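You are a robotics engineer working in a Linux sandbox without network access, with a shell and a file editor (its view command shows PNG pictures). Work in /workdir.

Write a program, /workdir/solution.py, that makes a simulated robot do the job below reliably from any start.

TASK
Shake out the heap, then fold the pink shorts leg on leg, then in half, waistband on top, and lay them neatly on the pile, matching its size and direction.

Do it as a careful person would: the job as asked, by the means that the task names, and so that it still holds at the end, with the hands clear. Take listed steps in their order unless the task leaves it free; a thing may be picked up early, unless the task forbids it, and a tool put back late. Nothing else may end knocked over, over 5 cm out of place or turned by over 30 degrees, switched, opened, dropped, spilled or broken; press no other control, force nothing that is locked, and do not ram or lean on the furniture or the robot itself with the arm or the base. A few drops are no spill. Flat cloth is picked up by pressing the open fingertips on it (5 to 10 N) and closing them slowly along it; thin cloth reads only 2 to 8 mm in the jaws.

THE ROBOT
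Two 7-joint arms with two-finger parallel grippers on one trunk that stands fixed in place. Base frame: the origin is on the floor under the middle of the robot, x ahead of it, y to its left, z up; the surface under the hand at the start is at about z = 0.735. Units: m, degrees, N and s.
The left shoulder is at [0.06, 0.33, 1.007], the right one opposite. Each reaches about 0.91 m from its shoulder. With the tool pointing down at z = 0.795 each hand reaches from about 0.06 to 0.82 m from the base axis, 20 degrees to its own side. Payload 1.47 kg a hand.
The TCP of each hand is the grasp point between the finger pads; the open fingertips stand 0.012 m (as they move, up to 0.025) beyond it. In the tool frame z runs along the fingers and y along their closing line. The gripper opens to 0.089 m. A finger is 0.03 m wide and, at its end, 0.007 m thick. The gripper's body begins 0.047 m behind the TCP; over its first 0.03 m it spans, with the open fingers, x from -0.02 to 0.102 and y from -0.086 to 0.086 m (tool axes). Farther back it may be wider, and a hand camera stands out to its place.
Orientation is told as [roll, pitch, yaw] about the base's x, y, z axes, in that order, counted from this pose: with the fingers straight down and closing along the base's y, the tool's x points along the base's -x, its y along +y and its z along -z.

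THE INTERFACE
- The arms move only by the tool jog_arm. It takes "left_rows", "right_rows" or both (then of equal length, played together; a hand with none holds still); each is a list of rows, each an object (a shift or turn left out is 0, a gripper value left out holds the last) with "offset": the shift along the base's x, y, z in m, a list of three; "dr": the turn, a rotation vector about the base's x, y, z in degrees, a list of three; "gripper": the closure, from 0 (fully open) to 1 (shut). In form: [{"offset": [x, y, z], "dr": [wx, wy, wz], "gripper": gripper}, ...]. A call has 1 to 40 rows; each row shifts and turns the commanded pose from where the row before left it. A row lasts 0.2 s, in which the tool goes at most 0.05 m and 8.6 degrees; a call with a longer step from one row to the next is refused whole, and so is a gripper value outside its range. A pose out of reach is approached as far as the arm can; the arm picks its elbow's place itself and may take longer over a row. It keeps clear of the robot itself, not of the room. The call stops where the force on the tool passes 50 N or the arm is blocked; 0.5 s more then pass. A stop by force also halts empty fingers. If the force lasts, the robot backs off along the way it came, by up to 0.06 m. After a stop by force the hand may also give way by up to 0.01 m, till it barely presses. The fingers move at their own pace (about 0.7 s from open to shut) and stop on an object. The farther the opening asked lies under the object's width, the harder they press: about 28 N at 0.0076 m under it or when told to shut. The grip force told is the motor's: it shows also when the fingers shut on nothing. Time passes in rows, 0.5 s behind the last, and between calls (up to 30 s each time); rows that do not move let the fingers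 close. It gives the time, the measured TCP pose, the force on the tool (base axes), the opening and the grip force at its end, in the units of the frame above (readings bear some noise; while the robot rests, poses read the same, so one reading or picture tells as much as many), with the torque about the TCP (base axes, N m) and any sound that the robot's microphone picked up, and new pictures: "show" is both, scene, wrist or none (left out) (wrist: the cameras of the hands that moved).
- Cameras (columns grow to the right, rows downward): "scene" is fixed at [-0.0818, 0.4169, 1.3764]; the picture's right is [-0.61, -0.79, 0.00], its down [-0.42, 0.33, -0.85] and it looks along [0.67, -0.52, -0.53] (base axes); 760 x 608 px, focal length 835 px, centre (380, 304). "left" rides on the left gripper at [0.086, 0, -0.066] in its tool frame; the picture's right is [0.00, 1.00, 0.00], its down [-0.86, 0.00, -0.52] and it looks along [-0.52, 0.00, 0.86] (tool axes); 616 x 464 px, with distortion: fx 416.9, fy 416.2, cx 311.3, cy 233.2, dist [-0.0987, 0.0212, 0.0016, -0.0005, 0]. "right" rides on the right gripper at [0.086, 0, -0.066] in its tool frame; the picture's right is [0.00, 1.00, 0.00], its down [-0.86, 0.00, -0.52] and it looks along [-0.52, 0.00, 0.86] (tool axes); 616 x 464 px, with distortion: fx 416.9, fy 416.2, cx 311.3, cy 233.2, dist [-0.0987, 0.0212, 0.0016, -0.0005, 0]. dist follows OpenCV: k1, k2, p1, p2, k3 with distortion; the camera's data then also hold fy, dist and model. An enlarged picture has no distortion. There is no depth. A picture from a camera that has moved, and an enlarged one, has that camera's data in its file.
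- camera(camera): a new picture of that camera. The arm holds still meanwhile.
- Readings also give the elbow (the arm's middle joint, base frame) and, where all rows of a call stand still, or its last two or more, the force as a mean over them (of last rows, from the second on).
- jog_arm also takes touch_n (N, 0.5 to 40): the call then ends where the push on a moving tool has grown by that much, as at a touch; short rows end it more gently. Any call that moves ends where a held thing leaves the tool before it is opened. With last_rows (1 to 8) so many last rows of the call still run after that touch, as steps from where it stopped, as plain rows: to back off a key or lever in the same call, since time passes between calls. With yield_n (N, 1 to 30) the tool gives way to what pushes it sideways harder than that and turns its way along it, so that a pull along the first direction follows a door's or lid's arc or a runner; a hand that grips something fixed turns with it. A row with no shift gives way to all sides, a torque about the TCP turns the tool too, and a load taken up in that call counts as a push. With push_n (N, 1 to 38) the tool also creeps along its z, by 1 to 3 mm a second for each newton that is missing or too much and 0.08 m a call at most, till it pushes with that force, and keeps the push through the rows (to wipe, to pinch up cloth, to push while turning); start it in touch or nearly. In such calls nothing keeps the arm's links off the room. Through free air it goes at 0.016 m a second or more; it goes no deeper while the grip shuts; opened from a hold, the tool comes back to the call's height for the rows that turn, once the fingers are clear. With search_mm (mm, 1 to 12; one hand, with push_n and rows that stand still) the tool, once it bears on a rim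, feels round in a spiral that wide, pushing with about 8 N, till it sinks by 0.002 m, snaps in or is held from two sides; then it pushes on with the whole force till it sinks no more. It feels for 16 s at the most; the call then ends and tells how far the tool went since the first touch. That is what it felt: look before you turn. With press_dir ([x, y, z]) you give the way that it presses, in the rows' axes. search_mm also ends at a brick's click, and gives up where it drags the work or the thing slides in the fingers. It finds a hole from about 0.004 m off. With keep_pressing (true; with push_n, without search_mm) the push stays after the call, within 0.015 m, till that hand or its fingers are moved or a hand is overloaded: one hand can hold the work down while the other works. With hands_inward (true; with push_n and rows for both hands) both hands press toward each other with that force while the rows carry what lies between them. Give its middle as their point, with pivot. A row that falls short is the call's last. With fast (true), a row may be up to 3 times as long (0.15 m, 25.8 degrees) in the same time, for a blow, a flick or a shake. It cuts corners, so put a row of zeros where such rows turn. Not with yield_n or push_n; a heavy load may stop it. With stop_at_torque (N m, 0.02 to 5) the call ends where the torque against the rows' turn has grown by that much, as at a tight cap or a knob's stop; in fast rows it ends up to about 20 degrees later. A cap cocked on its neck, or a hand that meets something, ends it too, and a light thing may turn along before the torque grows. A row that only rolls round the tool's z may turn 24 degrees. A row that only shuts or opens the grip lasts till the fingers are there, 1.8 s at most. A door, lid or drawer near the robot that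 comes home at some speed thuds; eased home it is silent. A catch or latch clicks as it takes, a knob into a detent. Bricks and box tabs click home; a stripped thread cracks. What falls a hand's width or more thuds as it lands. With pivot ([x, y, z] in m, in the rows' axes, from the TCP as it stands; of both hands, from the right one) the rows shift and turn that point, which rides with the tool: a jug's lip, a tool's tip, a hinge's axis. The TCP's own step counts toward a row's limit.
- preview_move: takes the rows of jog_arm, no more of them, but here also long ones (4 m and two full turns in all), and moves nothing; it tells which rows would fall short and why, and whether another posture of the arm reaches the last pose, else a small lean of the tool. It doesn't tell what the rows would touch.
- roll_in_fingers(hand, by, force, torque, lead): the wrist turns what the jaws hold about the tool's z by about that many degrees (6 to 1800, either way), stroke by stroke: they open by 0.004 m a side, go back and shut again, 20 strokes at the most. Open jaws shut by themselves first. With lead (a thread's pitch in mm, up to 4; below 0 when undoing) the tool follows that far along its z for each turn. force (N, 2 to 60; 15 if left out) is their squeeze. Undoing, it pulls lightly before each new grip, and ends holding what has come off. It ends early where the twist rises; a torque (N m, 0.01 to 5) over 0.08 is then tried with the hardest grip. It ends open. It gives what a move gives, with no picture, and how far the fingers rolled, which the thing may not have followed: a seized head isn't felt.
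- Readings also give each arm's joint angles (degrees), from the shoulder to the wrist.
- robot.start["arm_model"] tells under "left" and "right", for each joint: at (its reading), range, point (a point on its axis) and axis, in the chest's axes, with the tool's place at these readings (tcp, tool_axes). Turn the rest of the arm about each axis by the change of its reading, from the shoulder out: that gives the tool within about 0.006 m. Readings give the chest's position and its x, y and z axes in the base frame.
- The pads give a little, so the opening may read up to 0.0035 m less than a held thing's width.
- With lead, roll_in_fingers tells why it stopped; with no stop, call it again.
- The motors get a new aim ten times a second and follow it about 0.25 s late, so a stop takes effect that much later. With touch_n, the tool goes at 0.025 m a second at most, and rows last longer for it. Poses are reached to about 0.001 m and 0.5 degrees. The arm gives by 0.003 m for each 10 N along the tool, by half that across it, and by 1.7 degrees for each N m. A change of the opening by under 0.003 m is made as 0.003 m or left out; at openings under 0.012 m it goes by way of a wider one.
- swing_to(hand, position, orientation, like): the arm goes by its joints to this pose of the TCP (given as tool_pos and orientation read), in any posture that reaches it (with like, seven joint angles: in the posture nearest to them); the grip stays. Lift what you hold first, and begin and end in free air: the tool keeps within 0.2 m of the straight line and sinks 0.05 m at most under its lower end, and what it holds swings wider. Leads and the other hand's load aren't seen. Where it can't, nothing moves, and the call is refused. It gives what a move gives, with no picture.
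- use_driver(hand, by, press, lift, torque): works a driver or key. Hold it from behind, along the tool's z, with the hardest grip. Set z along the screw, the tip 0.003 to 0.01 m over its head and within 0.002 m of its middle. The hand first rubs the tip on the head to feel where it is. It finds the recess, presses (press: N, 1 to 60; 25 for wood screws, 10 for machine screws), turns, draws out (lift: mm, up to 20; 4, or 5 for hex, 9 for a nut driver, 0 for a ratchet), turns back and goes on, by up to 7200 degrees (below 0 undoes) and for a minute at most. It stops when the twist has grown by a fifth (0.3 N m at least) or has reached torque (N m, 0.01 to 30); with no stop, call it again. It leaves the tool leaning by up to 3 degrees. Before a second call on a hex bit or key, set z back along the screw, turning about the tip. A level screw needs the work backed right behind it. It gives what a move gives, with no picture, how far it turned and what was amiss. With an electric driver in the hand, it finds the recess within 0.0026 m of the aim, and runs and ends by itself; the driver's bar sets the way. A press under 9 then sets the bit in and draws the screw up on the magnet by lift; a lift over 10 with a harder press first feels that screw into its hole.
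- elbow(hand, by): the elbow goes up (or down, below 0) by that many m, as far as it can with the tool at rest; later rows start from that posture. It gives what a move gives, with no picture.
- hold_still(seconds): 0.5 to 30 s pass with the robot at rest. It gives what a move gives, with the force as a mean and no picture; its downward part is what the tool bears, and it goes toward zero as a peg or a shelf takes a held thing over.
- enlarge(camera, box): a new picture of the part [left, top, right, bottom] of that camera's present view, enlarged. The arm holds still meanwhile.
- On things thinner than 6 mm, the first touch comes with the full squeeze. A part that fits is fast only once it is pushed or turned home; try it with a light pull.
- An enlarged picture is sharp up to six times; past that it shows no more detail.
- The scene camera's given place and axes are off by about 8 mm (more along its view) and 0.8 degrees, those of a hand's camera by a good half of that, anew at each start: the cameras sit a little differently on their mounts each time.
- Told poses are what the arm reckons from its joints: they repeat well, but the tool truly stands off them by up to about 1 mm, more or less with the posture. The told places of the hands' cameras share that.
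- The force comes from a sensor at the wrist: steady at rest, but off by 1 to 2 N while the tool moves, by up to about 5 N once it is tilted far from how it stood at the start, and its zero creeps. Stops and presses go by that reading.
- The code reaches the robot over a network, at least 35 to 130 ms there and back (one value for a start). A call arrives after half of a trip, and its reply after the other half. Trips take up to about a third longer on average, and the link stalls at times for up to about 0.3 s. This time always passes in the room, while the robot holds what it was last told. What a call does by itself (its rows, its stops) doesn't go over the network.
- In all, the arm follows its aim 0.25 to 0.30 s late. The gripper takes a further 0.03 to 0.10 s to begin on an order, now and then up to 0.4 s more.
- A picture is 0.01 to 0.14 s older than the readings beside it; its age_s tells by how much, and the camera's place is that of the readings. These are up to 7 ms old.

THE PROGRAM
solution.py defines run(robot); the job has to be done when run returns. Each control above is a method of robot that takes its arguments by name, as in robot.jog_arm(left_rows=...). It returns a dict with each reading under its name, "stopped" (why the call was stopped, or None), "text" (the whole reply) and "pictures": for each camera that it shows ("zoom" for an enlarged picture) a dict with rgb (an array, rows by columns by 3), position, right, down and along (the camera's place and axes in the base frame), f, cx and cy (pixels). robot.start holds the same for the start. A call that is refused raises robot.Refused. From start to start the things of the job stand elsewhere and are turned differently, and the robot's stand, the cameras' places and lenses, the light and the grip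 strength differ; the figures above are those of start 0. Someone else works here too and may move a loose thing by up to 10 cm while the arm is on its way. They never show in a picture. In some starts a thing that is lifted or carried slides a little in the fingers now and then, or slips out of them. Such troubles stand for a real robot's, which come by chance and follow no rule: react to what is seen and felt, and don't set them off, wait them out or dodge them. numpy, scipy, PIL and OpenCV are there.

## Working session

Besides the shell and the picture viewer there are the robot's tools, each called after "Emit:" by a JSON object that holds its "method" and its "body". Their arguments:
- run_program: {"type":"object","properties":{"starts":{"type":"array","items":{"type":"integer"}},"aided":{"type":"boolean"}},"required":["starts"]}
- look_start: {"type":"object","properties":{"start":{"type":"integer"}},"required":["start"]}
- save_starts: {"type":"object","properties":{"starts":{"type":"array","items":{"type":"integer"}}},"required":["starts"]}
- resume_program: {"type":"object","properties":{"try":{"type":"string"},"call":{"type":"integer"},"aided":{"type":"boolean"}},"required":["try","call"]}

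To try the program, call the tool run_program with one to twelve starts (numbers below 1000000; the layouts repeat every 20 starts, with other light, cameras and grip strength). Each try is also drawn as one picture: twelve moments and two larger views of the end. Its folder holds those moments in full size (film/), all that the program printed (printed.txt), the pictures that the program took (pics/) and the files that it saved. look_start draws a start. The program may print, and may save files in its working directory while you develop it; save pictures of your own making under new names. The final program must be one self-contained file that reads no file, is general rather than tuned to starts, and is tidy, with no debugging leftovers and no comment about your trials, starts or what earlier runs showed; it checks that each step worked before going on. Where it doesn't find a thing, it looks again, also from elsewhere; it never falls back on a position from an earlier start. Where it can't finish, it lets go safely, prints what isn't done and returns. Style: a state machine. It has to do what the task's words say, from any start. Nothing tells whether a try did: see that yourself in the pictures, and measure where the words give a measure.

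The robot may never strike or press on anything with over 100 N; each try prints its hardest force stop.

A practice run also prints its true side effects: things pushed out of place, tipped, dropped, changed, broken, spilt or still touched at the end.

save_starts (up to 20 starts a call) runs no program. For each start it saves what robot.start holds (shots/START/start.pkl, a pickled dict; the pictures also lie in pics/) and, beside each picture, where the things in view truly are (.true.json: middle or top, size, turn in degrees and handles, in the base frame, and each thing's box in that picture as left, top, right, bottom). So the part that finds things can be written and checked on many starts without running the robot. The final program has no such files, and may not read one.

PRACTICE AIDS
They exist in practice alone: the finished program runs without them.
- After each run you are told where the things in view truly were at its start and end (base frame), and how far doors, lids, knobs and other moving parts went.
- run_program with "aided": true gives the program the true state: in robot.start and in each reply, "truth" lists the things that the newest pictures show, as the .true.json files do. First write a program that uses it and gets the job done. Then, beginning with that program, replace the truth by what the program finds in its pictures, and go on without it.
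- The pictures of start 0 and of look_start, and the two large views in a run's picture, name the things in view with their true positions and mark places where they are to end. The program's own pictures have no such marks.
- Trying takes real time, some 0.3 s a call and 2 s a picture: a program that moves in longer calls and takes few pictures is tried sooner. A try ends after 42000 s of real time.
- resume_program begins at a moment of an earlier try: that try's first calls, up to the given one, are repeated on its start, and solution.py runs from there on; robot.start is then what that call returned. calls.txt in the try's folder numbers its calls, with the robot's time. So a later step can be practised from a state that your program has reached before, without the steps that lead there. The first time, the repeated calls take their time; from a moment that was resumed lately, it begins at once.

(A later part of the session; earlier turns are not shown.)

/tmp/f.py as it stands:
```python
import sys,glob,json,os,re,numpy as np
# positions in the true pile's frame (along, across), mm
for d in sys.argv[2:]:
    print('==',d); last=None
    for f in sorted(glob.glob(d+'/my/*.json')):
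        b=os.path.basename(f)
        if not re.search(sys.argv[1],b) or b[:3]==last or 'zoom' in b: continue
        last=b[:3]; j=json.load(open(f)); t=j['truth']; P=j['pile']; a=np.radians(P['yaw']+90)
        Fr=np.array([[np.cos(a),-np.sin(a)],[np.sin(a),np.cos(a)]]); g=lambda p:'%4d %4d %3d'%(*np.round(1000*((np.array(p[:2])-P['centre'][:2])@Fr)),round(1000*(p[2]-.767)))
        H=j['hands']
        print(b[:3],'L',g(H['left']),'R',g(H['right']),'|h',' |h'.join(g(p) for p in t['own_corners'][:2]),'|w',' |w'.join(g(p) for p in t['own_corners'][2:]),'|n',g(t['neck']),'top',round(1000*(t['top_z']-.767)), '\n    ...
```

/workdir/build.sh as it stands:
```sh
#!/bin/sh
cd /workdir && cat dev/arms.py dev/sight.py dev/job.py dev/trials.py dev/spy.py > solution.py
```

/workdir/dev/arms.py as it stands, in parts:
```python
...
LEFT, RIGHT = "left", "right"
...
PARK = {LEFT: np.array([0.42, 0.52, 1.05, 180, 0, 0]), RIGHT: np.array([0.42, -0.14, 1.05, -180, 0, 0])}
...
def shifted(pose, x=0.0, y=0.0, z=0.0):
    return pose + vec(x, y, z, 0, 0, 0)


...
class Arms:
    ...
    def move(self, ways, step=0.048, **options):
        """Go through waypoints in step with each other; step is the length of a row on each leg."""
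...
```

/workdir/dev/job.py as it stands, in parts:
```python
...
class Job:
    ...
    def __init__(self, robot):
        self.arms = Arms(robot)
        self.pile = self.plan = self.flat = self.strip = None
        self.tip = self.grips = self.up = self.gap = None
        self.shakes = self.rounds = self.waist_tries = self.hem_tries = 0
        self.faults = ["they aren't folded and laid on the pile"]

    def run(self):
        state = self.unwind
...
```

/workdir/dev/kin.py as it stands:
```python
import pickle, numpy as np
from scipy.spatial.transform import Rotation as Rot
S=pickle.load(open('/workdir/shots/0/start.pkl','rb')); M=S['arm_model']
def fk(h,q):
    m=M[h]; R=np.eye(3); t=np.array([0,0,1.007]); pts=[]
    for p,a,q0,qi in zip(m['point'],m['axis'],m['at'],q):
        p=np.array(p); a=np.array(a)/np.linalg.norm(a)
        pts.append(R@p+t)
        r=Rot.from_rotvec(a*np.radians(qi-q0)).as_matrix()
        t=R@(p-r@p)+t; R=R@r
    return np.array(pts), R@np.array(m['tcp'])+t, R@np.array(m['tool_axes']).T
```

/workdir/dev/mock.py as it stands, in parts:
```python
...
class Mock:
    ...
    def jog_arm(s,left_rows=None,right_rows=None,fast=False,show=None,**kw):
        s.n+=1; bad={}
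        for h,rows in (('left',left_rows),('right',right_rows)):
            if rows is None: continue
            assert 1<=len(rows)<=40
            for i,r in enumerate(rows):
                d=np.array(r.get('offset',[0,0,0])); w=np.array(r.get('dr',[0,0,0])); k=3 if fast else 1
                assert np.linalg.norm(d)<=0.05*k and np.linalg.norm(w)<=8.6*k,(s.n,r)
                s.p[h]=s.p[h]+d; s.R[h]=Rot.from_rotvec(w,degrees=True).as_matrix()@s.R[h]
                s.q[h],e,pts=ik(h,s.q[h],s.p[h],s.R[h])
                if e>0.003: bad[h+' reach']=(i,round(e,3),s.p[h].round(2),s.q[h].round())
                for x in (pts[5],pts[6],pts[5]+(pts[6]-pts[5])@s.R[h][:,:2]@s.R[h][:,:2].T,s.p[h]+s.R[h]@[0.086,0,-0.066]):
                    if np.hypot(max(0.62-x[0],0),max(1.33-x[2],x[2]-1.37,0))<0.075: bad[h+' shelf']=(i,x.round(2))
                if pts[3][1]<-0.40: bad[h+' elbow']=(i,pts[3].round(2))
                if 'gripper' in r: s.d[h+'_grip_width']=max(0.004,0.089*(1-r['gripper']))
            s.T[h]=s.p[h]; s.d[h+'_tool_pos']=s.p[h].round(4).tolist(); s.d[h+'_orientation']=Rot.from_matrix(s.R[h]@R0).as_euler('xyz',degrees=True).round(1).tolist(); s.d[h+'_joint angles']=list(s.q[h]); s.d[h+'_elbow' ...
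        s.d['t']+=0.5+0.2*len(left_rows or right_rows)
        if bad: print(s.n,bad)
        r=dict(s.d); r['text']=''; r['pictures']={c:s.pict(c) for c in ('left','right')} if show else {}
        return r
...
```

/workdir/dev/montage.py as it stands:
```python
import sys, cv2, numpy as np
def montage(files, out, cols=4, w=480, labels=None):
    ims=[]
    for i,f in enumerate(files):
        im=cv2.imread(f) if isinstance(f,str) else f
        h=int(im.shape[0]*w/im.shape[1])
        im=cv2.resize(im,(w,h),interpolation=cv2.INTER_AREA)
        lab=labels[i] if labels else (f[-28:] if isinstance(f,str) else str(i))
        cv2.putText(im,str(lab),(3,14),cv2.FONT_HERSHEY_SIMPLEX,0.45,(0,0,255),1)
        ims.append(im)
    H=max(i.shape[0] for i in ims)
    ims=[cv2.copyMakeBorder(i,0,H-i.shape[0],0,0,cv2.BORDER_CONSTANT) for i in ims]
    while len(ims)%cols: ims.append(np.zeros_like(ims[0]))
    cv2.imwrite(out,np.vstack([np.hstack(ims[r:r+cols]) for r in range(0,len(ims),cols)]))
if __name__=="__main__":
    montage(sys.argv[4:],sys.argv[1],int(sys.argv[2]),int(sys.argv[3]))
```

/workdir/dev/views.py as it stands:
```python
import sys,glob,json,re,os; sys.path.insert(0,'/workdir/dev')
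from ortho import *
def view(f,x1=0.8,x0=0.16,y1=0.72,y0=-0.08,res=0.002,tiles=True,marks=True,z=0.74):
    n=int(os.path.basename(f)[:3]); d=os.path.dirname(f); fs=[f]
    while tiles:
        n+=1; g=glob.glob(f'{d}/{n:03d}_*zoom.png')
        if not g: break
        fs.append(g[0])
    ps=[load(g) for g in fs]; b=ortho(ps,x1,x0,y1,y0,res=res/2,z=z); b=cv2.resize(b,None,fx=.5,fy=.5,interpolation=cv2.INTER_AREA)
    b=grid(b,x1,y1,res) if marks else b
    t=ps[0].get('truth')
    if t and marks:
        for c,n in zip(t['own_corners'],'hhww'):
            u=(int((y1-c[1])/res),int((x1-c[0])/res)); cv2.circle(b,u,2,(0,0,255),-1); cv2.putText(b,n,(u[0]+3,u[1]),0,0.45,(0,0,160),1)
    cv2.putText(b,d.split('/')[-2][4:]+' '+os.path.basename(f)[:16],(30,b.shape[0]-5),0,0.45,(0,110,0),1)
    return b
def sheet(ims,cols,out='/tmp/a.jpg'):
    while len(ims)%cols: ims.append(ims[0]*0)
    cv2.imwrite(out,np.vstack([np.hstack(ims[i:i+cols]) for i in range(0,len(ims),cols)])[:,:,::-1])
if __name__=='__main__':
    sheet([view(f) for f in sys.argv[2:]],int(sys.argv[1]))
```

```bash
cd /workdir; sed -i 's/max(0.004,0.089/max(0.006,0.089/' dev/mock.py; time python3 dev/mock3.py 6 21; grep -A3 "fold_legs.pinch" runs/011_start13/log.txt | cut -c1-220 | head -40; grep -A3 "fold_legs.pinch" /tmp/mock_start6/log.txt | cut -c1-220
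```

```text
===== 6
-- unwind 1 1.5 -> find_pile
-- find_pile 2 3.0 -> look
[ 0.40978401 -0.23140121] -0.06999999999999995
-- look 4 4.3 -> shake_heap
-- shake_heap 12 22.3 -> take_tip
-- take_tip 17 36.2 -> take_tail
-- take_tail 26 57.5 -> look
-- look 31 59.4 -> take_hems
-- take_hems 39 84.4 -> look
-- look 44 86.3 -> take_hems
-- take_hems 52 110.3 -> look
-- look 57 112.2 -> take_tip
-- take_waist 65 137.0 -> look
-- look 70 138.7 -> spread_legs
72 spread_legs arms 0.364 q4 166 143 [0.26 0.54 0.77] [0.26 0.02 0.77]
-- spread_legs 75 148.0 -> hand_over
-- hand_over 79 154.6 -> fold_legs
81 move arms 0.141 q4 82 68 [0.69 0.45 0.77] [0.31 0.3  0.77]
82 fold_legs arms 0.133 q4 83 62 [0.69 0.43 0.77] [0.31 0.31 0.77]
-- fold_legs 85 168.0 -> check_strip
-- check_strip 89 170.4 -> fold_in_half
-- fold_in_half 97 187.2 -> check_result
Beginning again: the waistband doesn't show on top
-- check_result 102 191.1 -> shake_heap
103 move arms 0.09 q4 89 118 [ 0.49 -0.11  0.8 ] [ 0.42 -0.14  1.05]
104 shake_heap arms 0.09 q4 89 118 [ 0.49 -0.11  0.8 ] [ 0.42 -0.14  1.05]
-- shake_heap 110 211.1 -> take_tip
===== 21
-- unwind 1 1.5 -> find_pile
-- find_pile 2 3.0 -> look
[ 0.4548634  -0.20556477] -0.029000000000000026
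-- look 7 6.6 -> shake_heap
-- shake_heap 15 24.6 -> take_tip
-- take_tip 20 38.5 -> take_tail
-- take_tail 29 59.8 -> look
-- look 34 61.7 -> take_hems
-- take_hems 42 86.7 -> look
-- look 47 88.6 -> take_hems
-- take_hems 55 112.8 -> look
-- look 60 114.7 -> take_tip
-- take_waist 68 139.7 -> look
-- look 73 141.4 -> spread_legs
-- take_waist 81 166.6 -> look
-- look 86 168.3 -> spread_legs
-- spread_legs 91 177.8 -> hand_over
93 turn_over arms 0.376 q4 166 136 [0.31 0.32 0.77] [ 0.36 -0.05  0.9 ]
94 release arms 0.376 q4 166 136 [0.31 0.32 0.77] [ 0.36 -0.05  0.9 ]
-- hand_over 95 184.6 -> fold_legs
97 move arms 0.117 q4 78 58 [0.69 0.49 0.77] [0.32 0.34 0.77]
98 fold_legs arms 0.113 q4 80 49 [0.69 0.47 0.77] [0.31 0.36 0.77]
-- fold_legs 101 198.2 -> check_strip
-- check_strip 105 200.6 -> fold_in_half
109 move arms 0.199 q4 87 127 [ 0.59 -0.07  1.05] [ 0.63 -0.26  1.05]
-- fold_in_half 113 217.6 -> check_result
-- check_result 117 220.2 -> None
121 shake_and_trail arms 0.178 q4 58 80 [0.37 0.03 1.49] [ 0.34 -0.1   1.36]
-- shake_heap 125 240.2 -> take_tip
#92 fold_legs.pinch  t=128.7 real=2533 
    l [0.705, 0.4615, 0.7702] [180, 0, 0] w 0.042 F [-0.2, -0.7, 0.6] q [136, -64, -127, 72, -51, 67, 12] e [0.29, 0.49, 1.11]
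    r [0.3419, 0.289, 0.7694] [-148, 0, 0] w 0.0424 F [0.0, -0.4, -0.4] q [43, 62, 39, 64, -38, 65, 50] e [0.24, -0.11, 1.1]
    truth [[0.336, 0.252, 0.747], [0.265, -0.034, 0.749], [0.702, 0.105, 0.756], [0.702, 0.459, 0.753]] [0.718, 0.283, 0.737] 0.8 0.759 {}
#93 fold_legs.pinch  t=131.7 real=2604 
    l [0.7061, 0.4452, 0.7643] [181, 0, 1] w 0.0092 F [-0.1, 1.4, 7.1] q [137, -64, -127, 73, -52, 66, 15] e [0.29, 0.48, 1.1]
    r [0.3345, 0.3054, 0.7629] [-148, 1, 0] w 0.0048 F [0.7, -1.7, 7.2] q [47, 65, 37, 58, -38, 66, 50] e [0.23, -0.1, 1.09]
    truth [[0.319, 0.279, 0.739], [0.265, -0.034, 0.749], [0.702, 0.104, 0.755], [0.691, 0.442, 0.751]] [0.718, 0.284, 0.737] 0.79 0.767 {}
#130 PREVIEW fold_legs.pinch ok
#131 fold_legs.pinch  t=159.0 real=5 
    l [0.691, 0.45, 0.7697] [180, 0, 0] w 0.042 F [0.0, 0.0, 0.0] q [-4, 47, -8, 81, 8, 51, -15] e [0.31, 0.36, 1.17]
    r [0.3141, 0.2956, 0.7696] [-156, 0, 0] w 0.042 F [0.0, 0.0, 0.0] q [61, 54, 9, 68, -9, 57, 48] e [0.18, -0.09, 1.13]
    ! 
--
#132 fold_legs.pinch  t=161.9 real=5 
    l [0.691, 0.432, 0.7697] [180, 0, 0] w 0.006 F [0.0, 0.0, 0.0] q [-3, 46, -7, 82, 7, 51, -13] e [0.31, 0.35, 1.17]
    r [0.3068, 0.3121, 0.7696] [-156, 0, 0] w 0.006 F [0.0, 0.0, 0.0] q [64, 58, 8, 61, -8, 60, 48] e [0.17, -0.08, 1.12]
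    ! 
real	0m13.765s
user	0m14.624s
sys	0m0.464s
```

```bash
cd /workdir; python3 - <<'E'
s=open('dev/job.py').read()
s=s.replace('''        self.faults = ["they aren't folded and laid on the pile"]
        self.arms.move({RIGHT: [PARK[RIGHT]]}, 0.1)
''','''        self.faults = ["they aren't folded and laid on the pile"]
        self.arms.move({RIGHT: [shifted(PARK[RIGHT], y=-0.2, z=0.05)]}, 0.1)
''')
open('dev/job.py','w').write(s)
E
./build.sh; python3 dev/mock3.py 6 | tail -5; for f in arms sight job spy; do cp dev/$f.py old/${f}_012.py; done
```

```text
-- check_strip 89 170.4 -> fold_in_half
-- fold_in_half 97 187.2 -> check_result
Beginning again: the waistband doesn't show on top
-- check_result 102 191.1 -> shake_heap
-- shake_heap 110 211.1 -> take_tip
```

Emit:
{"method": "run_program", "body": {"starts": [24,25,26,27,28,29,30,31,32,33,34,35], "aided": true}}

```text
start 24: the program ran to its end; ended at 179 s after 124 calls; force stops 0; side effects: none; picture: runs/012_start24/film.png
truly, at the start (base frame, m): pink pyjama shorts middle [0.509, 0.087, 0.769], its own corners (two of the hem, then the upper outer ends) [[0.465, 0.066, 0.736], [0.577, 0.055, 0.736], [0.587, 0.05, 0.761], [0.47, 0.049, 0.757]], the middle of its top edge [0.592, 0.088, 0.779], 18% lying open; folded shorts middle [0.426, -0.263, 0.759], turned -95.0 degrees; folded shorts middle [0.419, -0.257, 0.743], turned -98.0 degrees
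truly, at the end (base frame, m): pink pyjama shorts middle [0.431, -0.235, 0.778], its own corners (two of the hem, then the upper outer ends) [[0.492, -0.394, 0.757], [0.511, -0.404, 0.773], [0.56, -0.303, 0.781], [0.558, -0.297, 0.79]], the middle of its top edge [0.582, -0.126, 0.787], 29% lying open

start 25: the program ran to its end; ended at 177 s after 126 calls; force stops 0; side effects: none; picture: runs/012_start25/film.png
truly, at the start (base frame, m): pink pyjama shorts middle [0.509, 0.087, 0.769], its own corners (two of the hem, then the upper outer ends) [[0.465, 0.066, 0.736], [0.577, 0.055, 0.736], [0.587, 0.05, 0.761], [0.47, 0.049, 0.757]], the middle of its top edge [0.592, 0.088, 0.779], 18% lying open; folded shorts middle [0.48, -0.252, 0.759], turned -79.0 degrees; folded shorts middle [0.475, -0.247, 0.743], turned -81.0 degrees
truly, at the end (base frame, m): pink pyjama shorts middle [0.469, -0.22, 0.779], its own corners (two of the hem, then the upper outer ends) [[0.564, -0.334, 0.769], [0.591, -0.374, 0.764], [0.621, -0.22, 0.778], [0.61, -0.227, 0.785]], the middle of its top edge [0.572, -0.061, 0.782], 29% lying open

start 26: the program ran to its end; ended at 414 s after 298 calls; force stops 0; side effects: none; picture: runs/012_start26/film.png
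truly, at the start (base frame, m): pink pyjama shorts middle [0.509, 0.087, 0.769], its own corners (two of the hem, then the upper outer ends) [[0.465, 0.066, 0.736], [0.577, 0.055, 0.736], [0.587, 0.05, 0.761], [0.47, 0.049, 0.757]], the middle of its top edge [0.592, 0.088, 0.779], 18% lying open; folded shorts middle [0.41, -0.232, 0.759], turned -85.0 degrees; folded shorts middle [0.403, -0.231, 0.743], turned -87.0 degrees
truly, at the end (base frame, m): pink pyjama shorts middle [0.376, 0.677, 0.753], its own corners (two of the hem, then the upper outer ends) [[0.371, 0.473, 0.749], [0.351, 0.477, 0.737], [0.342, 0.591, 0.741], [0.382, 0.595, 0.747]], the middle of its top edge [0.304, 0.727, 0.736], 26% lying open; folded shorts middle [0.414, -0.24, 0.759], turned -82.0 degrees; folded shorts middle [0.407, -0.236, 0.743], turned -85.0 degrees

start 27: the program ran to its end; ended at 315 s after 215 calls; force stops 0; side effects: none; picture: runs/012_start27/film.png
truly, at the start (base frame, m): pink pyjama shorts middle [0.527, 0.113, 0.769], its own corners (two of the hem, then the upper outer ends) [[0.571, 0.134, 0.736], [0.458, 0.145, 0.736], [0.449, 0.151, 0.761], [0.566, 0.152, 0.757]], the middle of its top edge [0.443, 0.113, 0.779], 18% lying open; folded shorts middle [0.504, -0.226, 0.759], turned -89.0 degrees; folded shorts middle [0.496, -0.228, 0.743], turned -91.0 degrees
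truly, at the end (base frame, m): pink pyjama shorts middle [0.506, -0.201, 0.777], its own corners (two of the hem, then the upper outer ends) [[0.58, -0.375, 0.771], [0.549, -0.374, 0.769], [0.653, -0.255, 0.788], [0.651, -0.249, 0.773]], the middle of its top edge [0.654, -0.086, 0.781], 30% lying open

start 28: the program ran to its end; ended at 430 s after 295 calls; force stops 0; side effects: none; picture: runs/012_start28/film.png
truly, at the start (base frame, m): pink pyjama shorts middle [0.509, 0.087, 0.769], its own corners (two of the hem, then the upper outer ends) [[0.465, 0.066, 0.736], [0.577, 0.055, 0.736], [0.587, 0.049, 0.761], [0.47, 0.049, 0.757]], the middle of its top edge [0.592, 0.088, 0.779], 18% lying open; folded shorts middle [0.446, -0.264, 0.759], turned -111.0 degrees; folded shorts middle [0.451, -0.251, 0.743], turned -113.0 degrees
truly, at the end (base frame, m): pink pyjama shorts middle [0.448, -0.228, 0.777], its own corners (two of the hem, then the upper outer ends) [[0.379, -0.377, 0.779], [0.41, -0.4, 0.771], [0.607, -0.302, 0.763], [0.592, -0.312, 0.78]], the middle of its top edge [0.645, -0.139, 0.769], 33% lying open; folded shorts middle [0.446, -0.264, 0.759], turned -111.0 degrees; folded shorts middle [0.451, -0.251, 0.743], turned -113.0 degrees

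start 29: the program ran to its end; ended at 409 s after 297 calls; force stops 0; side effects: none; picture: runs/012_start29/film.png
truly, at the start (base frame, m): pink pyjama shorts middle [0.509, 0.087, 0.769], its own corners (two of the hem, then the upper outer ends) [[0.465, 0.066, 0.736], [0.577, 0.055, 0.736], [0.587, 0.05, 0.761], [0.47, 0.049, 0.757]], the middle of its top edge [0.592, 0.088, 0.779], 18% lying open; folded shorts middle [0.417, -0.314, 0.759], turned -81.0 degrees; folded shorts middle [0.411, -0.31, 0.743], turned -83.0 degrees
truly, at the end (base frame, m): pink pyjama shorts middle [0.494, 0.274, 0.739], its own corners (two of the hem, then the upper outer ends) [[0.278, -0.005, 0.745], [0.253, 0.571, 0.737], [0.721, 0.465, 0.752], [0.729, 0.099, 0.745]], the middle of its top edge [0.716, 0.274, 0.739], 92% lying open; folded shorts middle [0.417, -0.314, 0.759], turned -81.0 degrees; folded shorts middle [0.411, -0.31, 0.743], turned -83.0 degrees

start 30: the program ran to its end; ended at 361 s after 260 calls; force stops 0; side effects: none; picture: runs/012_start30/film.png
truly, at the start (base frame, m): pink pyjama shorts middle [0.527, 0.113, 0.769], its own corners (two of the hem, then the upper outer ends) [[0.571, 0.134, 0.736], [0.459, 0.145, 0.736], [0.449, 0.151, 0.761], [0.566, 0.151, 0.757]], the middle of its top edge [0.443, 0.112, 0.779], 18% lying open; folded shorts middle [0.518, -0.271, 0.759], turned -81.0 degrees; folded shorts middle [0.512, -0.268, 0.743], turned -84.0 degrees
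truly, at the end (base frame, m): pink pyjama shorts middle [0.512, -0.255, 0.778], its own corners (two of the hem, then the upper outer ends) [[0.613, -0.406, 0.765], [0.634, -0.398, 0.764], [0.658, -0.282, 0.778], [0.65, -0.27, 0.796]], the middle of its top edge [0.626, -0.108, 0.783], 30% lying open

start 31: the program ran to its end; ended at 410 s after 289 calls; force stops 0; side effects: none; picture: runs/012_start31/film.png
truly, at the start (base frame, m): pink pyjama shorts middle [0.497, 0.094, 0.768], its own corners (two of the hem, then the upper outer ends) [[0.487, 0.048, 0.736], [0.616, 0.057, 0.736], [0.615, 0.162, 0.74], [0.467, 0.187, 0.737]], the middle of its top edge [0.573, 0.114, 0.736], 18% lying open; folded shorts middle [0.466, -0.314, 0.759], turned -87.0 degrees; folded shorts middle [0.458, -0.314, 0.743], turned -89.0 degrees
truly, at the end (base frame, m): pink pyjama shorts middle [0.484, 0.277, 0.739], its own corners (two of the hem, then the upper outer ends) [[0.241, -0.005, 0.748], [0.259, 0.57, 0.743], [0.72, 0.46, 0.745], [0.708, 0.086, 0.748]], the middle of its top edge [0.712, 0.265, 0.739], 94% lying open; folded shorts middle [0.466, -0.314, 0.759], turned -87.0 degrees; folded shorts middle [0.458, -0.314, 0.743], turned -89.0 degrees

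start 32: the program ran to its end; ended at 405 s after 418 calls; force stops 0; side effects: none; picture: runs/012_start32/film.png
truly, at the start (base frame, m): pink pyjama shorts middle [0.527, 0.113, 0.769], its own corners (two of the hem, then the upper outer ends) [[0.571, 0.134, 0.736], [0.459, 0.145, 0.736], [0.449, 0.151, 0.761], [0.566, 0.151, 0.757]], the middle of its top edge [0.443, 0.112, 0.779], 18% lying open; folded shorts middle [0.458, -0.309, 0.759], turned -82.0 degrees; folded shorts middle [0.451, -0.306, 0.743], turned -85.0 degrees
truly, at the end (base frame, m): pink pyjama shorts middle [0.527, 0.113, 0.769], its own corners (two of the hem, then the upper outer ends) [[0.571, 0.134, 0.736], [0.459, 0.145, 0.736], [0.449, 0.151, 0.761], [0.566, 0.151, 0.757]], the middle of its top edge [0.443, 0.112, 0.779], 18% lying open; folded shorts middle [0.458, -0.309, 0.759], turned -82.0 degrees; folded shorts middle [0.451, -0.306, 0.743], turned -85.0 degrees

start 33: the program ran to its end; ended at 414 s after 324 calls; force stops 0; side effects: none; picture: runs/012_start33/film.png
truly, at the start (base frame, m): pink pyjama shorts middle [0.527, 0.113, 0.769], its own corners (two of the hem, then the upper outer ends) [[0.571, 0.134, 0.736], [0.459, 0.145, 0.736], [0.449, 0.151, 0.761], [0.566, 0.151, 0.757]], the middle of its top edge [0.443, 0.112, 0.779], 18% lying open; folded shorts middle [0.462, -0.252, 0.759], turned -76.0 degrees; folded shorts middle [0.455, -0.246, 0.743], turned -79.0 degrees
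truly, at the end (base frame, m): pink pyjama shorts middle [0.459, 0.26, 0.74], its own corners (two of the hem, then the upper outer ends) [[0.28, 0.267, 0.751], [0.216, -0.02, 0.748], [0.679, 0.098, 0.747], [0.7, 0.449, 0.751]], the middle of its top edge [0.688, 0.282, 0.738], 79% lying open; folded shorts middle [0.462, -0.252, 0.759], turned -76.0 degrees; folded shorts middle [0.455, -0.246, 0.743], turned -79.0 degrees

start 34: the program ran to its end; ended at 174 s after 123 calls; force stops 0; side effects: none; picture: runs/012_start34/film.png
truly, at the start (base frame, m): pink pyjama shorts middle [0.497, 0.094, 0.768], its own corners (two of the hem, then the upper outer ends) [[0.487, 0.048, 0.736], [0.616, 0.057, 0.736], [0.615, 0.162, 0.74], [0.467, 0.187, 0.737]], the middle of its top edge [0.573, 0.114, 0.736], 18% lying open; folded shorts middle [0.478, -0.278, 0.759], turned -97.0 degrees; folded shorts middle [0.472, -0.271, 0.743], turned -100.0 degrees
truly, at the end (base frame, m): pink pyjama shorts middle [0.479, -0.251, 0.777], its own corners (two of the hem, then the upper outer ends) [[0.537, -0.422, 0.768], [0.558, -0.425, 0.778], [0.595, -0.313, 0.776], [0.604, -0.322, 0.794]], the middle of its top edge [0.644, -0.152, 0.788], 30% lying open

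start 35: the program ran to its end; ended at 181 s after 126 calls; force stops 0; side effects: none; picture: runs/012_start35/film.png
truly, at the start (base frame, m): pink pyjama shorts middle [0.509, 0.087, 0.769], its own corners (two of the hem, then the upper outer ends) [[0.465, 0.066, 0.736], [0.577, 0.055, 0.736], [0.587, 0.049, 0.761], [0.47, 0.049, 0.757]], the middle of its top edge [0.592, 0.088, 0.779], 18% lying open; folded shorts middle [0.505, -0.232, 0.759], turned -72.0 degrees; folded shorts middle [0.494, -0.224, 0.743], turned -75.0 degrees
truly, at the end (base frame, m): pink pyjama shorts middle [0.49, -0.211, 0.78], its own corners (two of the hem, then the upper outer ends) [[0.596, -0.352, 0.768], [0.621, -0.348, 0.783], [0.639, -0.214, 0.783], [0.631, -0.211, 0.786]], the middle of its top edge [0.584, -0.042, 0.79], 30% lying open
```

```bash
cd /workdir; cat dev/story.py; python3 dev/story.py runs/012_start* | cut -c1-1500
```

```text
import sys,re
for f in sys.argv[1:]:
    out=[]; t='0'
    for l in open(f+'/log.txt'):
        m=re.search(r' t=([\d.]+)',l)
        if l.startswith('#') and m: t=m[1]
        if l.startswith('>>'):
            s=l[3:].strip()
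            out.append(s[:110]+('@'+t.split('.')[0] if ' ' not in s else ''))
        elif 'PREVIEW' in l: out.append('['+l.strip()[:190].replace('would fall short','')+']')
        elif l.startswith('Traceback') or 'Error' in l: out.append(l.strip())
    print('==',f.split('/')[-1],' | '.join(out))
== 012_start24 trial {} | unwind@0 | find_pile@2 | pile [0.431, -0.268] -5.5 [0.271, 0.303] | look@4 | shake_heap@6 | take_tip@30 | take_tail@46 | look@70 | take_waist@73 | look@101 | flat [0.376, 0.288, -0.001, 0.228, 0.481, 0.48, 0.252, 0.245] | spread_legs@104 | hand_over@116 | fold_legs@125 | check_strip@145 | strip [2.643, 0.47, 0.305, 0.113, 0.0, 0.183, 0.021] | fold_in_half@149 | check_result@174 | result [-0.122, -0.147] [0.144, 0.158] [-0.005, 0.001] [0.069, 0.002, 0.01] | The shorts are on the pile.
== 012_start25 trial {'skim_z': 0.022} | unwind@0 | find_pile@1 | pile [0.485, -0.244] 11.5 [0.272, 0.304] | look@3 | shake_heap@5 | take_tip@30 | take_tail@46 | look@72 | take_waist@73 | look@99 | flat [0.371, 0.291, -0.011, 0.226, 0.484, 0.487, 0.221, 0.25] | spread_legs@101 | hand_over@115 | fold_legs@124 | check_strip@142 | strip [1.461, 0.469, 0.316, 0.115, 0.002, 0.183, 0.022] | fold_in_half@146 | check_result@171 | result [-0.129, -0.146] [0.142, 0.17] [-0.0, 0.013] [0.07, 0.003, 0.009] | The shorts are on the pile.
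== 012_start26 trial {'skim_z': 0.022, 'last_skim': 0.02} | unwind@0 | find_pile@1 | pile [0.411, -0.217] -179.9 [0.263, 0.302] | look@3 | shake_heap@5 | take_tip@29 | take_tail@45 | look@69 | take_waist@76 | look@100 | flat [0.377, 0.289, -0.005, 0.233, 0.483, 0.484, 0.264, 0.262] | spread_legs@103 | hand_over@115 | fold_legs@123 | check_strip@140 | strip [0.894, 0.472, 0.304, 0.118, 0.001, 0.192, 0.013] | fold_in_half@143 | Setback in fold_in_half: stopped in row 9 (left hand): the arm was blocked (hand on the other arm); the comman | look@166 | flat [0.377, 0.289, -0.005, 0.233, 0.483, 0.484, 0.264, 0.262] | shake_heap@168 | take_tip@195 | take_tail@210 | look@237 | take_hems@240 | look@265 | take_waist@268 | look@293 | flat [0.358, 0.283, -0.013, 0.224, 0.478, 0.482, 0.185, 0.265] | take_waist@295 | look@317 | flat [0.364, 0.297, -0.009, 0.237, 0.489, 0.491, 0.264, 0.269] | spread_legs@320 | hand_over@332 | fold_legs@341 | check_strip@358 | strip [2.514, 0.475, 0.301, 0.119, 0.0, 0.187, 0.013] | fold_in_half@362 | [#267 PREVIEW fold_in_half.carry left hand : row 8, 9 (row 8: the arm would meet the other arm; short by 0.006 m and 4.0 degrees; another posture of the arm reaches the last p] | Setback in fold_in_half: a pose would be out of reach | look@385 | flat [0.364, 0.297, -0.009, 0.237, 0.489, 0.491, 0.264, 0.269] | shake_heap@387 | Not done with the shorts: they aren't folded and laid on the pile
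== 012_start27 trial {'last_skim': 0.02, 'inset': 0.012} | unwind@0 | find_pile@3 | pile [0.504, -0.227] 0.0 [0.272, 0.309] | look@5 | shake_heap@7 | take_tip@32 | take_tail@49 | look@75 | take_waist@78 | look@107 | flat [0.377, 0.293, 0.001, 0.23, 0.484, 0.488, 0.254, 0.254] | spread_legs@110 | hand_over@122 | fold_legs@130 | check_strip@148 | spy AttributeError("'NoneType' object has no attribute 'skew'") | Setback in check_strip: stopped in row 4 (right hand): the arm was blocked; the commanded pose is now the meas | Setback while letting go: stopped in row 3 (right hand): the arm was blocked (forearm on something outside); t | look@157 | take_tip@163 | take_tail@182 | look@208 | take_waist@211 | look@237 | flat [0.376, 0.29, 0.002, 0.23, 0.491, 0.487, 0.261, 0.263] | spread_legs@239 | hand_over@252 | fold_legs@260 | check_strip@278 | strip [0.13, 0.468, 0.309, 0.114, 0.0, 0.185, 0.016] | fold_in_half@282 | check_result@311 | result [-0.125, -0.156] [0.156, 0.154] [0.009, -0.0] [0.072, 0.002, 0.011] | The shorts are on the pile.
== 012_start28 trial {'ahead': 0.025, 'inset': 0.012} | unwind@0 | find_pile@2 | pile [0.446, -0.252] -21.5 [0.277, 0.311] | look@4 | shake_heap@7 | take_tip@32 | take_tail@50 | look@75 | take_waist@78 | look@103 | flat [0.367, 0.283, -0.008, 0.22, 0.478, 0.44, 0.256, 0.256] | take_waist@106 | look@132 | flat [0.359, 0.283, 0.005, 0.226, 0.466, 0.482, 0.258, 0.253] | spread_legs@141 | hand_over@152 | fold_legs@161 | check_strip@179 | spy AttributeError("'NoneType' object has no attribute 'skew'") | Setback in check_strip: stopped in row 4 (right hand): the arm was blocked (forearm on something outside); the | Setback while letting go: stopped in row 3 (right hand): the arm was blocked (forearm on something outside); t | look@188 | take_tip@193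 | take_tail@211 | take_tip@218 | take_tail@234 | [#164 PREVIEW take_tail.pinch right hand : row 3, 4, 5, 6, 7, 8 (row 3: the arm would meet the other arm; short by 0.012 m and 0.0 degrees; no clear posture reaches the last p] | Setback in take_tail: a pose would be out of reach | look@242 | shake_heap@243 | take_tip@268 | take_tail@285 | look@308 | take_waist@311 | look@336 | flat [0.373, 0.29, -0.002, 0.232, 0.49, 0.479, 0.251, 0.252] | spread_legs@338 | hand_over@350 | fold_legs@360 | check_strip@376 | strip [-6.969, 0.47, 0.34, 0.055, 0.0, 0.144, 0.037] | fold_in_half@380 | Not done with the shorts: they aren't folded and laid on the pile
== 012_start29 trial {'ahead': 0.025, 'inset': 0.03} | unwind@0 | find_pile@3 | pile [0.413, -0.305] 8.8 [0.268, 0.297] | look@5 | shake_heap@7 | take_tip@38 | take_tail@55 | look@80 | take_waist@84 | look@110 | flat [0.382, 0.282, -0.003, 0.228, 0.482, 0.476, 0.249, 0.254] | spread_legs@113 | hand_over@125 | fold_legs@133 | Setback in fold_legs: the hem's corner doesn't lie between the legs | look@142 | take_waist@144 | look@168 | flat [0.379, 0.29, -0.002, 0.231, 0.484, 0.478, 0.248, 0.265] | spread_legs@170 | hand_over@183 | fold_legs@192 | Setback in fold_legs: the hem's corner doesn't lie between the legs | look@200 | take_waist@201 | look@225 | flat [0.378, 0.292, -0.002, 0.229, 0.483, 0.464, 0.248, 0.267] | spread_legs@235 | hand_over@247 | fold_legs@255 | Setback in fold_legs: the hem's corner doesn't lie between the legs | look@263 | take_tip@265 | take_tail@282 | take_tip@290 | take_tail@306 | look@333 | take_hems@339 | look@373 | take_waist@376 | Not done with the shorts: they aren't folded and laid on the pile
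== 012_start30 trial {'skim': 0.035} | unwind@0 | find_pile@3 | pile [0.52, -0.26] 9.3 [0.274, 0.305] | look@5 | shake_heap@11 | take_tip@35 | Setback in take_tip: stopped in row 2 (left hand): the held thing left the tool; the commanded pose is now the | look@52 | shake_heap@54 | take_tip@77 | take_tail@93 | look@117 | take_waist@120 | look@146 | flat [0.363, 0.295, -0.008, 0.228, 0.482, 0.48, 0.255, 0.251] | spread_legs@148 | hand_over@159 | fold_legs@167 | check_strip@184 | spy AttributeError("'NoneType' object has no attribute 'skew'") | Setback in check_strip: stopped in row 4 (right hand): the arm was blocked (forearm on something outside); the | Setback while letting go: stopped in row 1 (right hand): the arm was blocked; the commanded pose is now the me | look@188 | shake_heap@195 | take_tip@218 | take_tail@235 | look@257 | take_waist@259 | look@284 | flat [0.364, 0.289, -0.006, 0.23, 0.486, 0.486, 0.255, 0.253] | spread_legs@288 | hand_over@300 | fold_legs@309 | check_strip@327 | strip [1.992, 0.477, 0.31, 0.117, 0.0, 0.184, 0.025] | fold_in_half@331 | check_result@356 | result [-0.129, -0.156] [0.141, 0.144] [-0.004, -0.004] [0.071, 0.002, 0.009] | The shorts are on the pile.
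== 012_start31 trial {'skim': 0.035, 'inset': 0.03} | unwind@0 | find_pile@3 | pile [0.471, -0.313] 2.6 [0.274, 0.308] | look@5 | shake_heap@7 | take_tip@35 | take_tail@52 | look@77 | take_waist@85 | look@114 | flat [0.383, 0.289, -0.011, 0.231, 0.487, 0.487, 0.221, 0.259] | spread_legs@116 | hand_over@129 | fold_legs@139 | Setback in fold_legs: the hem's corner doesn't lie between the legs | look@148 | take_waist@150 | look@176 | flat [0.385, 0.298, -0.0, 0.235, 0.49, 0.492, 0.23, 0.253] | spread_legs@179 | hand_over@192 | fold_legs@201 | Setback in fold_legs: the hem's corner doesn't lie between the legs | look@210 | take_waist@212 | look@239 | flat [0.388, 0.298, -0.0, 0.235, 0.486, 0.496, 0.228, 0.259] | spread_legs@241 | hand_over@255 | fold_legs@264 | Setback in fold_legs: the hem's corner doesn't lie between the legs | look@273 | take_tip@274 | take_tail@292 | take_tip@301 | take_tail@317 | look@344 | take_hems@347 | look@374 | take_waist@377 | Not done with the shorts: they aren't folded and laid on the pile
== 012_start32 trial {'redo_strip': 1} | unwind@0 | find_pile@1 | spy AttributeError("'NoneType' object has no attribute 'middle'") | Looking again: the pile doesn't show whole | Setback in find_pile: the pile doesn't show whole | find_pile@12 | spy AttributeError("'NoneType' object has no attribute 'middle'") | Looking again: the pile doesn't show whole | Setback in find_pile: the pile doesn't show whole | find_pile@22 | spy AttributeError("'NoneType' object has no attribute 'middle'") | Looking again: the pile doesn't show whole | Setback in find_pile: the pile doesn't show whole | find_pile@32 | spy AttributeError("'NoneType' object has no attribute 'middle'") | Looking again: the pile doesn't show whole | Setback in find_pile: the pile doesn't show whole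 | find_pile@42 | spy AttributeError("'NoneType' object has no attribute 'middle'") | Looking again: the pile doesn't show whole | Setback in find_pile: the pile doesn't show whole | find_pile@51 | spy AttributeError("'NoneType' object has no attribute 'middle'") | Looking again: the pile doesn't show whole | Setback in find_pile: the pile doesn't show whole | find_pile@62 | spy AttributeError("'NoneType' object has no attribute 'middle'") | Looking again: the pile doesn't show whole | Setback in find_pile: the pile doesn't show whole | find_pile@71 | spy AttributeError("'NoneType' object has no attribute 'middle'") | Looking again: the pile doesn't show whole | Setback in find_pile: the pile doesn't show whole | find_pile
== 012_start33 trial {'redo_result': ['trial']} | unwind@0 | find_pile@3 | pile [0.463, -0.244] 13.8 [0.268, 0.297] | look@5 | shake_heap@6 | take_tip@35 | take_tail@52 | look@76 | take_waist@78 | look@102 | flat [0.357, 0.284, -0.002, 0.222, 0.486, 0.478, 0.235, 0.252] | spread_legs@104 | hand_over@116 | fold_legs@125 | Setback in fold_legs: the hem's corner doesn't lie between the legs | look@133 | take_waist@135 | look@162 | flat [0.364, 0.289, -0.003, 0.223, 0.487, 0.495, 0.243, 0.261] | spread_legs@164 | hand_over@176 | fold_legs@185 | Setback in fold_legs: the hem's corner doesn't lie between the legs | look@193 | take_waist@195 | look@219 | flat [0.347, 0.294, 0.0, 0.223, 0.484, 0.492, 0.252, 0.252] | spread_legs@222 | hand_over@234 | fold_legs@242 | Setback in fold_legs: the hem's corner doesn't lie between the legs | look@249 | take_tip@250 | take_tail@268 | look@294 | take_waist@301 | look@327 | flat [0.374, 0.292, -0.003, 0.233, 0.489, 0.486, 0.25, 0.257] | spread_legs@329 | hand_over@342 | fold_legs@350 | Setback in fold_legs: the hem's corner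 doesn't lie between the legs | look@359 | take_waist@361 | look@384 | flat [0.371, 0.294, -0.0, 0.231, 0.487, 0.491, 0.254, 0.259] | spread_legs@387 | hand_over@399 | Not done with the shorts: they aren't folded and laid on the pile
== 012_start34 trial {} | unwind@0 | find_pile@2 | pile [0.482, -0.268] -7.9 [0.267, 0.301] | look@3 | shake_heap@6 | take_tip@30 | take_tail@46 | look@71 | take_waist@73 | look@99 | flat [0.373, 0.287, 0.001, 0.231, 0.484, 0.488, 0.256, 0.253] | spread_legs@102 | hand_over@114 | fold_legs@123 | check_strip@142 | strip [2.395, 0.465, 0.298, 0.11, 0.0, 0.185, 0.024] | fold_in_half@145 | check_result@168 | result [-0.125, -0.145] [0.147, 0.153] [0.005, -0.003] [0.069, 0.003, 0.012] | The shorts are on the pile.
== 012_start35 trial {} | unwind@0 | find_pile@1 | pile [0.503, -0.232] 18.0 [0.27, 0.303] | look@3 | shake_heap@6 | take_tip@31 | take_tail@48 | look@74 | take_waist@77 | look@104 | flat [0.382, 0.287, 0.008, 0.233, 0.493, 0.475, 0.256, 0.25] | spread_legs@107 | hand_over@120 | fold_legs@128 | check_strip@145 | strip [0.564, 0.467, 0.31, 0.113, 0.0, 0.186, 0.025] | fold_in_half@150 | check_result@175 | result [-0.132, -0.153] [0.142, 0.152] [0.004, 0.001] [0.07, 0.002, 0.012] | The shorts are on the pile.
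```

```bash
cd /workdir; cat dev/t_r.py dev/t_v.py; python3 dev/t_r.py 4 runs/012_start*/my/*check_result.view_right.png
```

```text
import sys; sys.path.insert(0,'/workdir/dev')
from views import *
ims=[]
for f in sys.argv[2:]:
    j=json.load(open(f[:-4]+'.json')); c=j['pile']['centre']; yaw=np.radians(j['pile']['yaw']+90)
    x1=round(c[0]+0.22,2); y1=round(c[1]+0.24,2); res=0.0011
    b=view(f,x1,x1-0.44,y1,y1-0.48,res,z=0.777,marks=False)
    t=j['truth']
    U=lambda p:(int((y1-p[1])/res),int((x1-p[0])/res))
    for p,n in zip(t['own_corners']+[t['neck']],'hhwwn'):
        cv2.circle(b,U(p),3,(0,0,255),-1); cv2.putText(b,n,(U(p)[0]+3,U(p)[1]),0,0.45,(0,0,160),1)
    u=np.array([np.cos(yaw),np.sin(yaw)]); l=np.array([-u[1],u[0]])
    P=[np.array(c[:2])+u*a*0.139+l*s*0.1585 for a,s in((1,1),(1,-1),(-1,-1),(-1,1))]
    for i in range(4): cv2.line(b,U(P[i]),U(P[(i+1)%4]),(255,255,0),1)
    ims.append(b)
sheet(ims,int(sys.argv[1]))
import sys; sys.path.insert(0,'/workdir/dev')
from views import *
# usage: cols x1 x0 y1 y0 res z files
a=sys.argv
sheet([view(f,*map(float,a[2:7]),z=float(a[7])) for f in a[8:]],int(a[1]))
```

View /tmp/a.jpg

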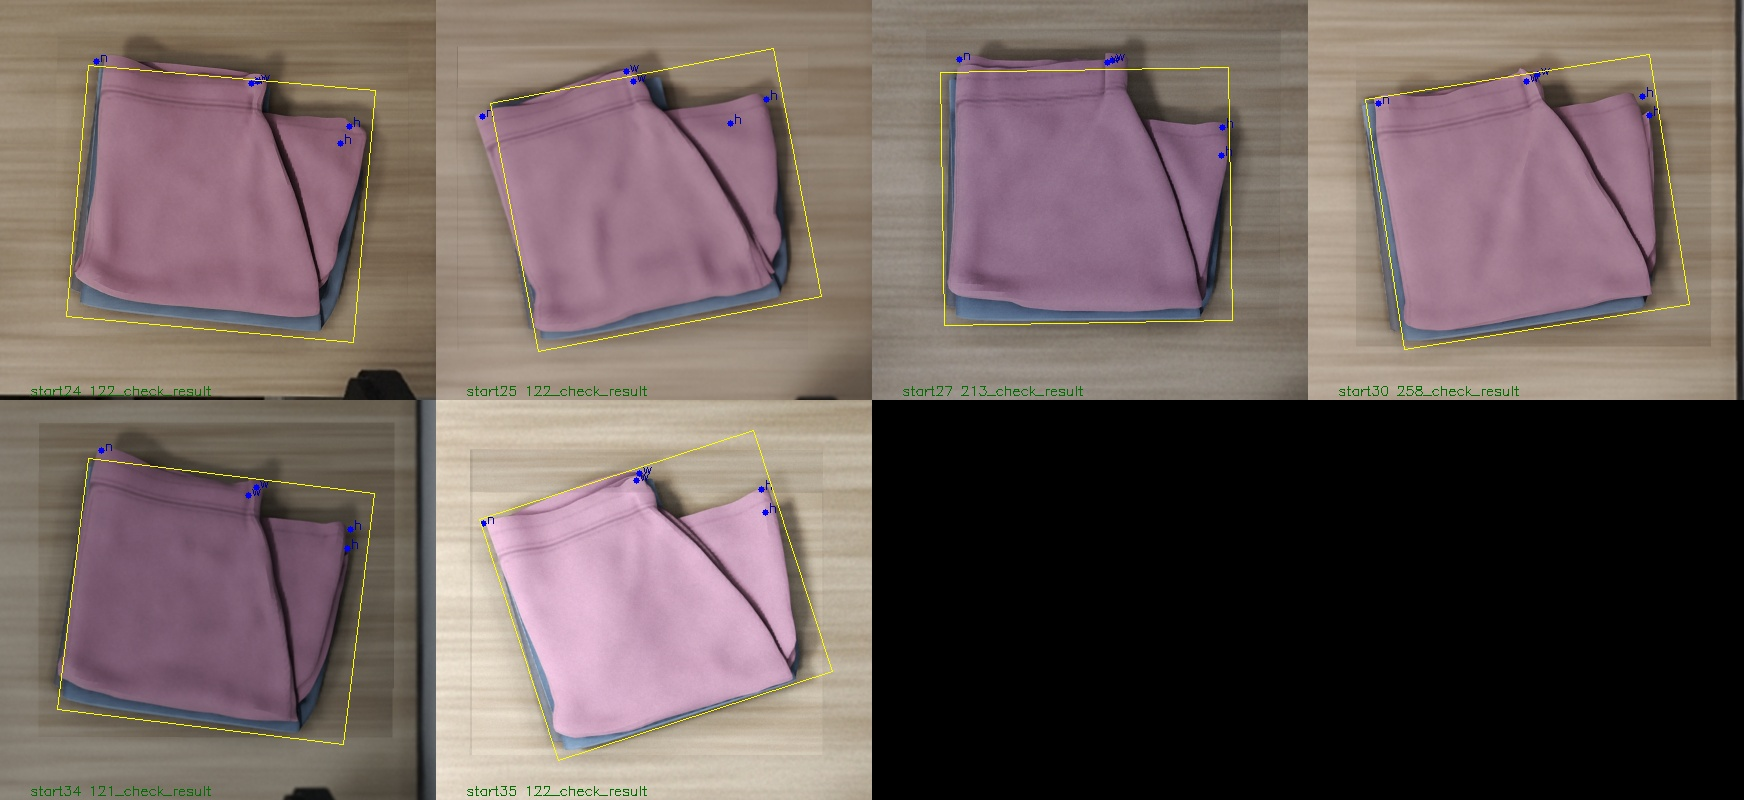

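```bash
cd /workdir; ls runs/012_start26/my | head -4; ls runs/012_start32/my | head; python3 dev/montage.py /tmp/a.jpg 4 480 $(for s in 24 25 26 27 28 29 30 31 32 33 34 35; do ls runs/012_start$s/my/*find_pile*right.png | head -1; done)
```

```text
004_find_pile.view_left.json
004_find_pile.view_left.png
004_find_pile.view_right.json
004_find_pile.view_right.png
004_find_pile.view_left.json
004_find_pile.view_left.png
004_find_pile.view_right.json
004_find_pile.view_right.png
006_find_pile.view_left.json
006_find_pile.view_left.png
006_find_pile.view_right.json
006_find_pile.view_right.png
014_find_pile.view_left.json
014_find_pile.view_left.png
```

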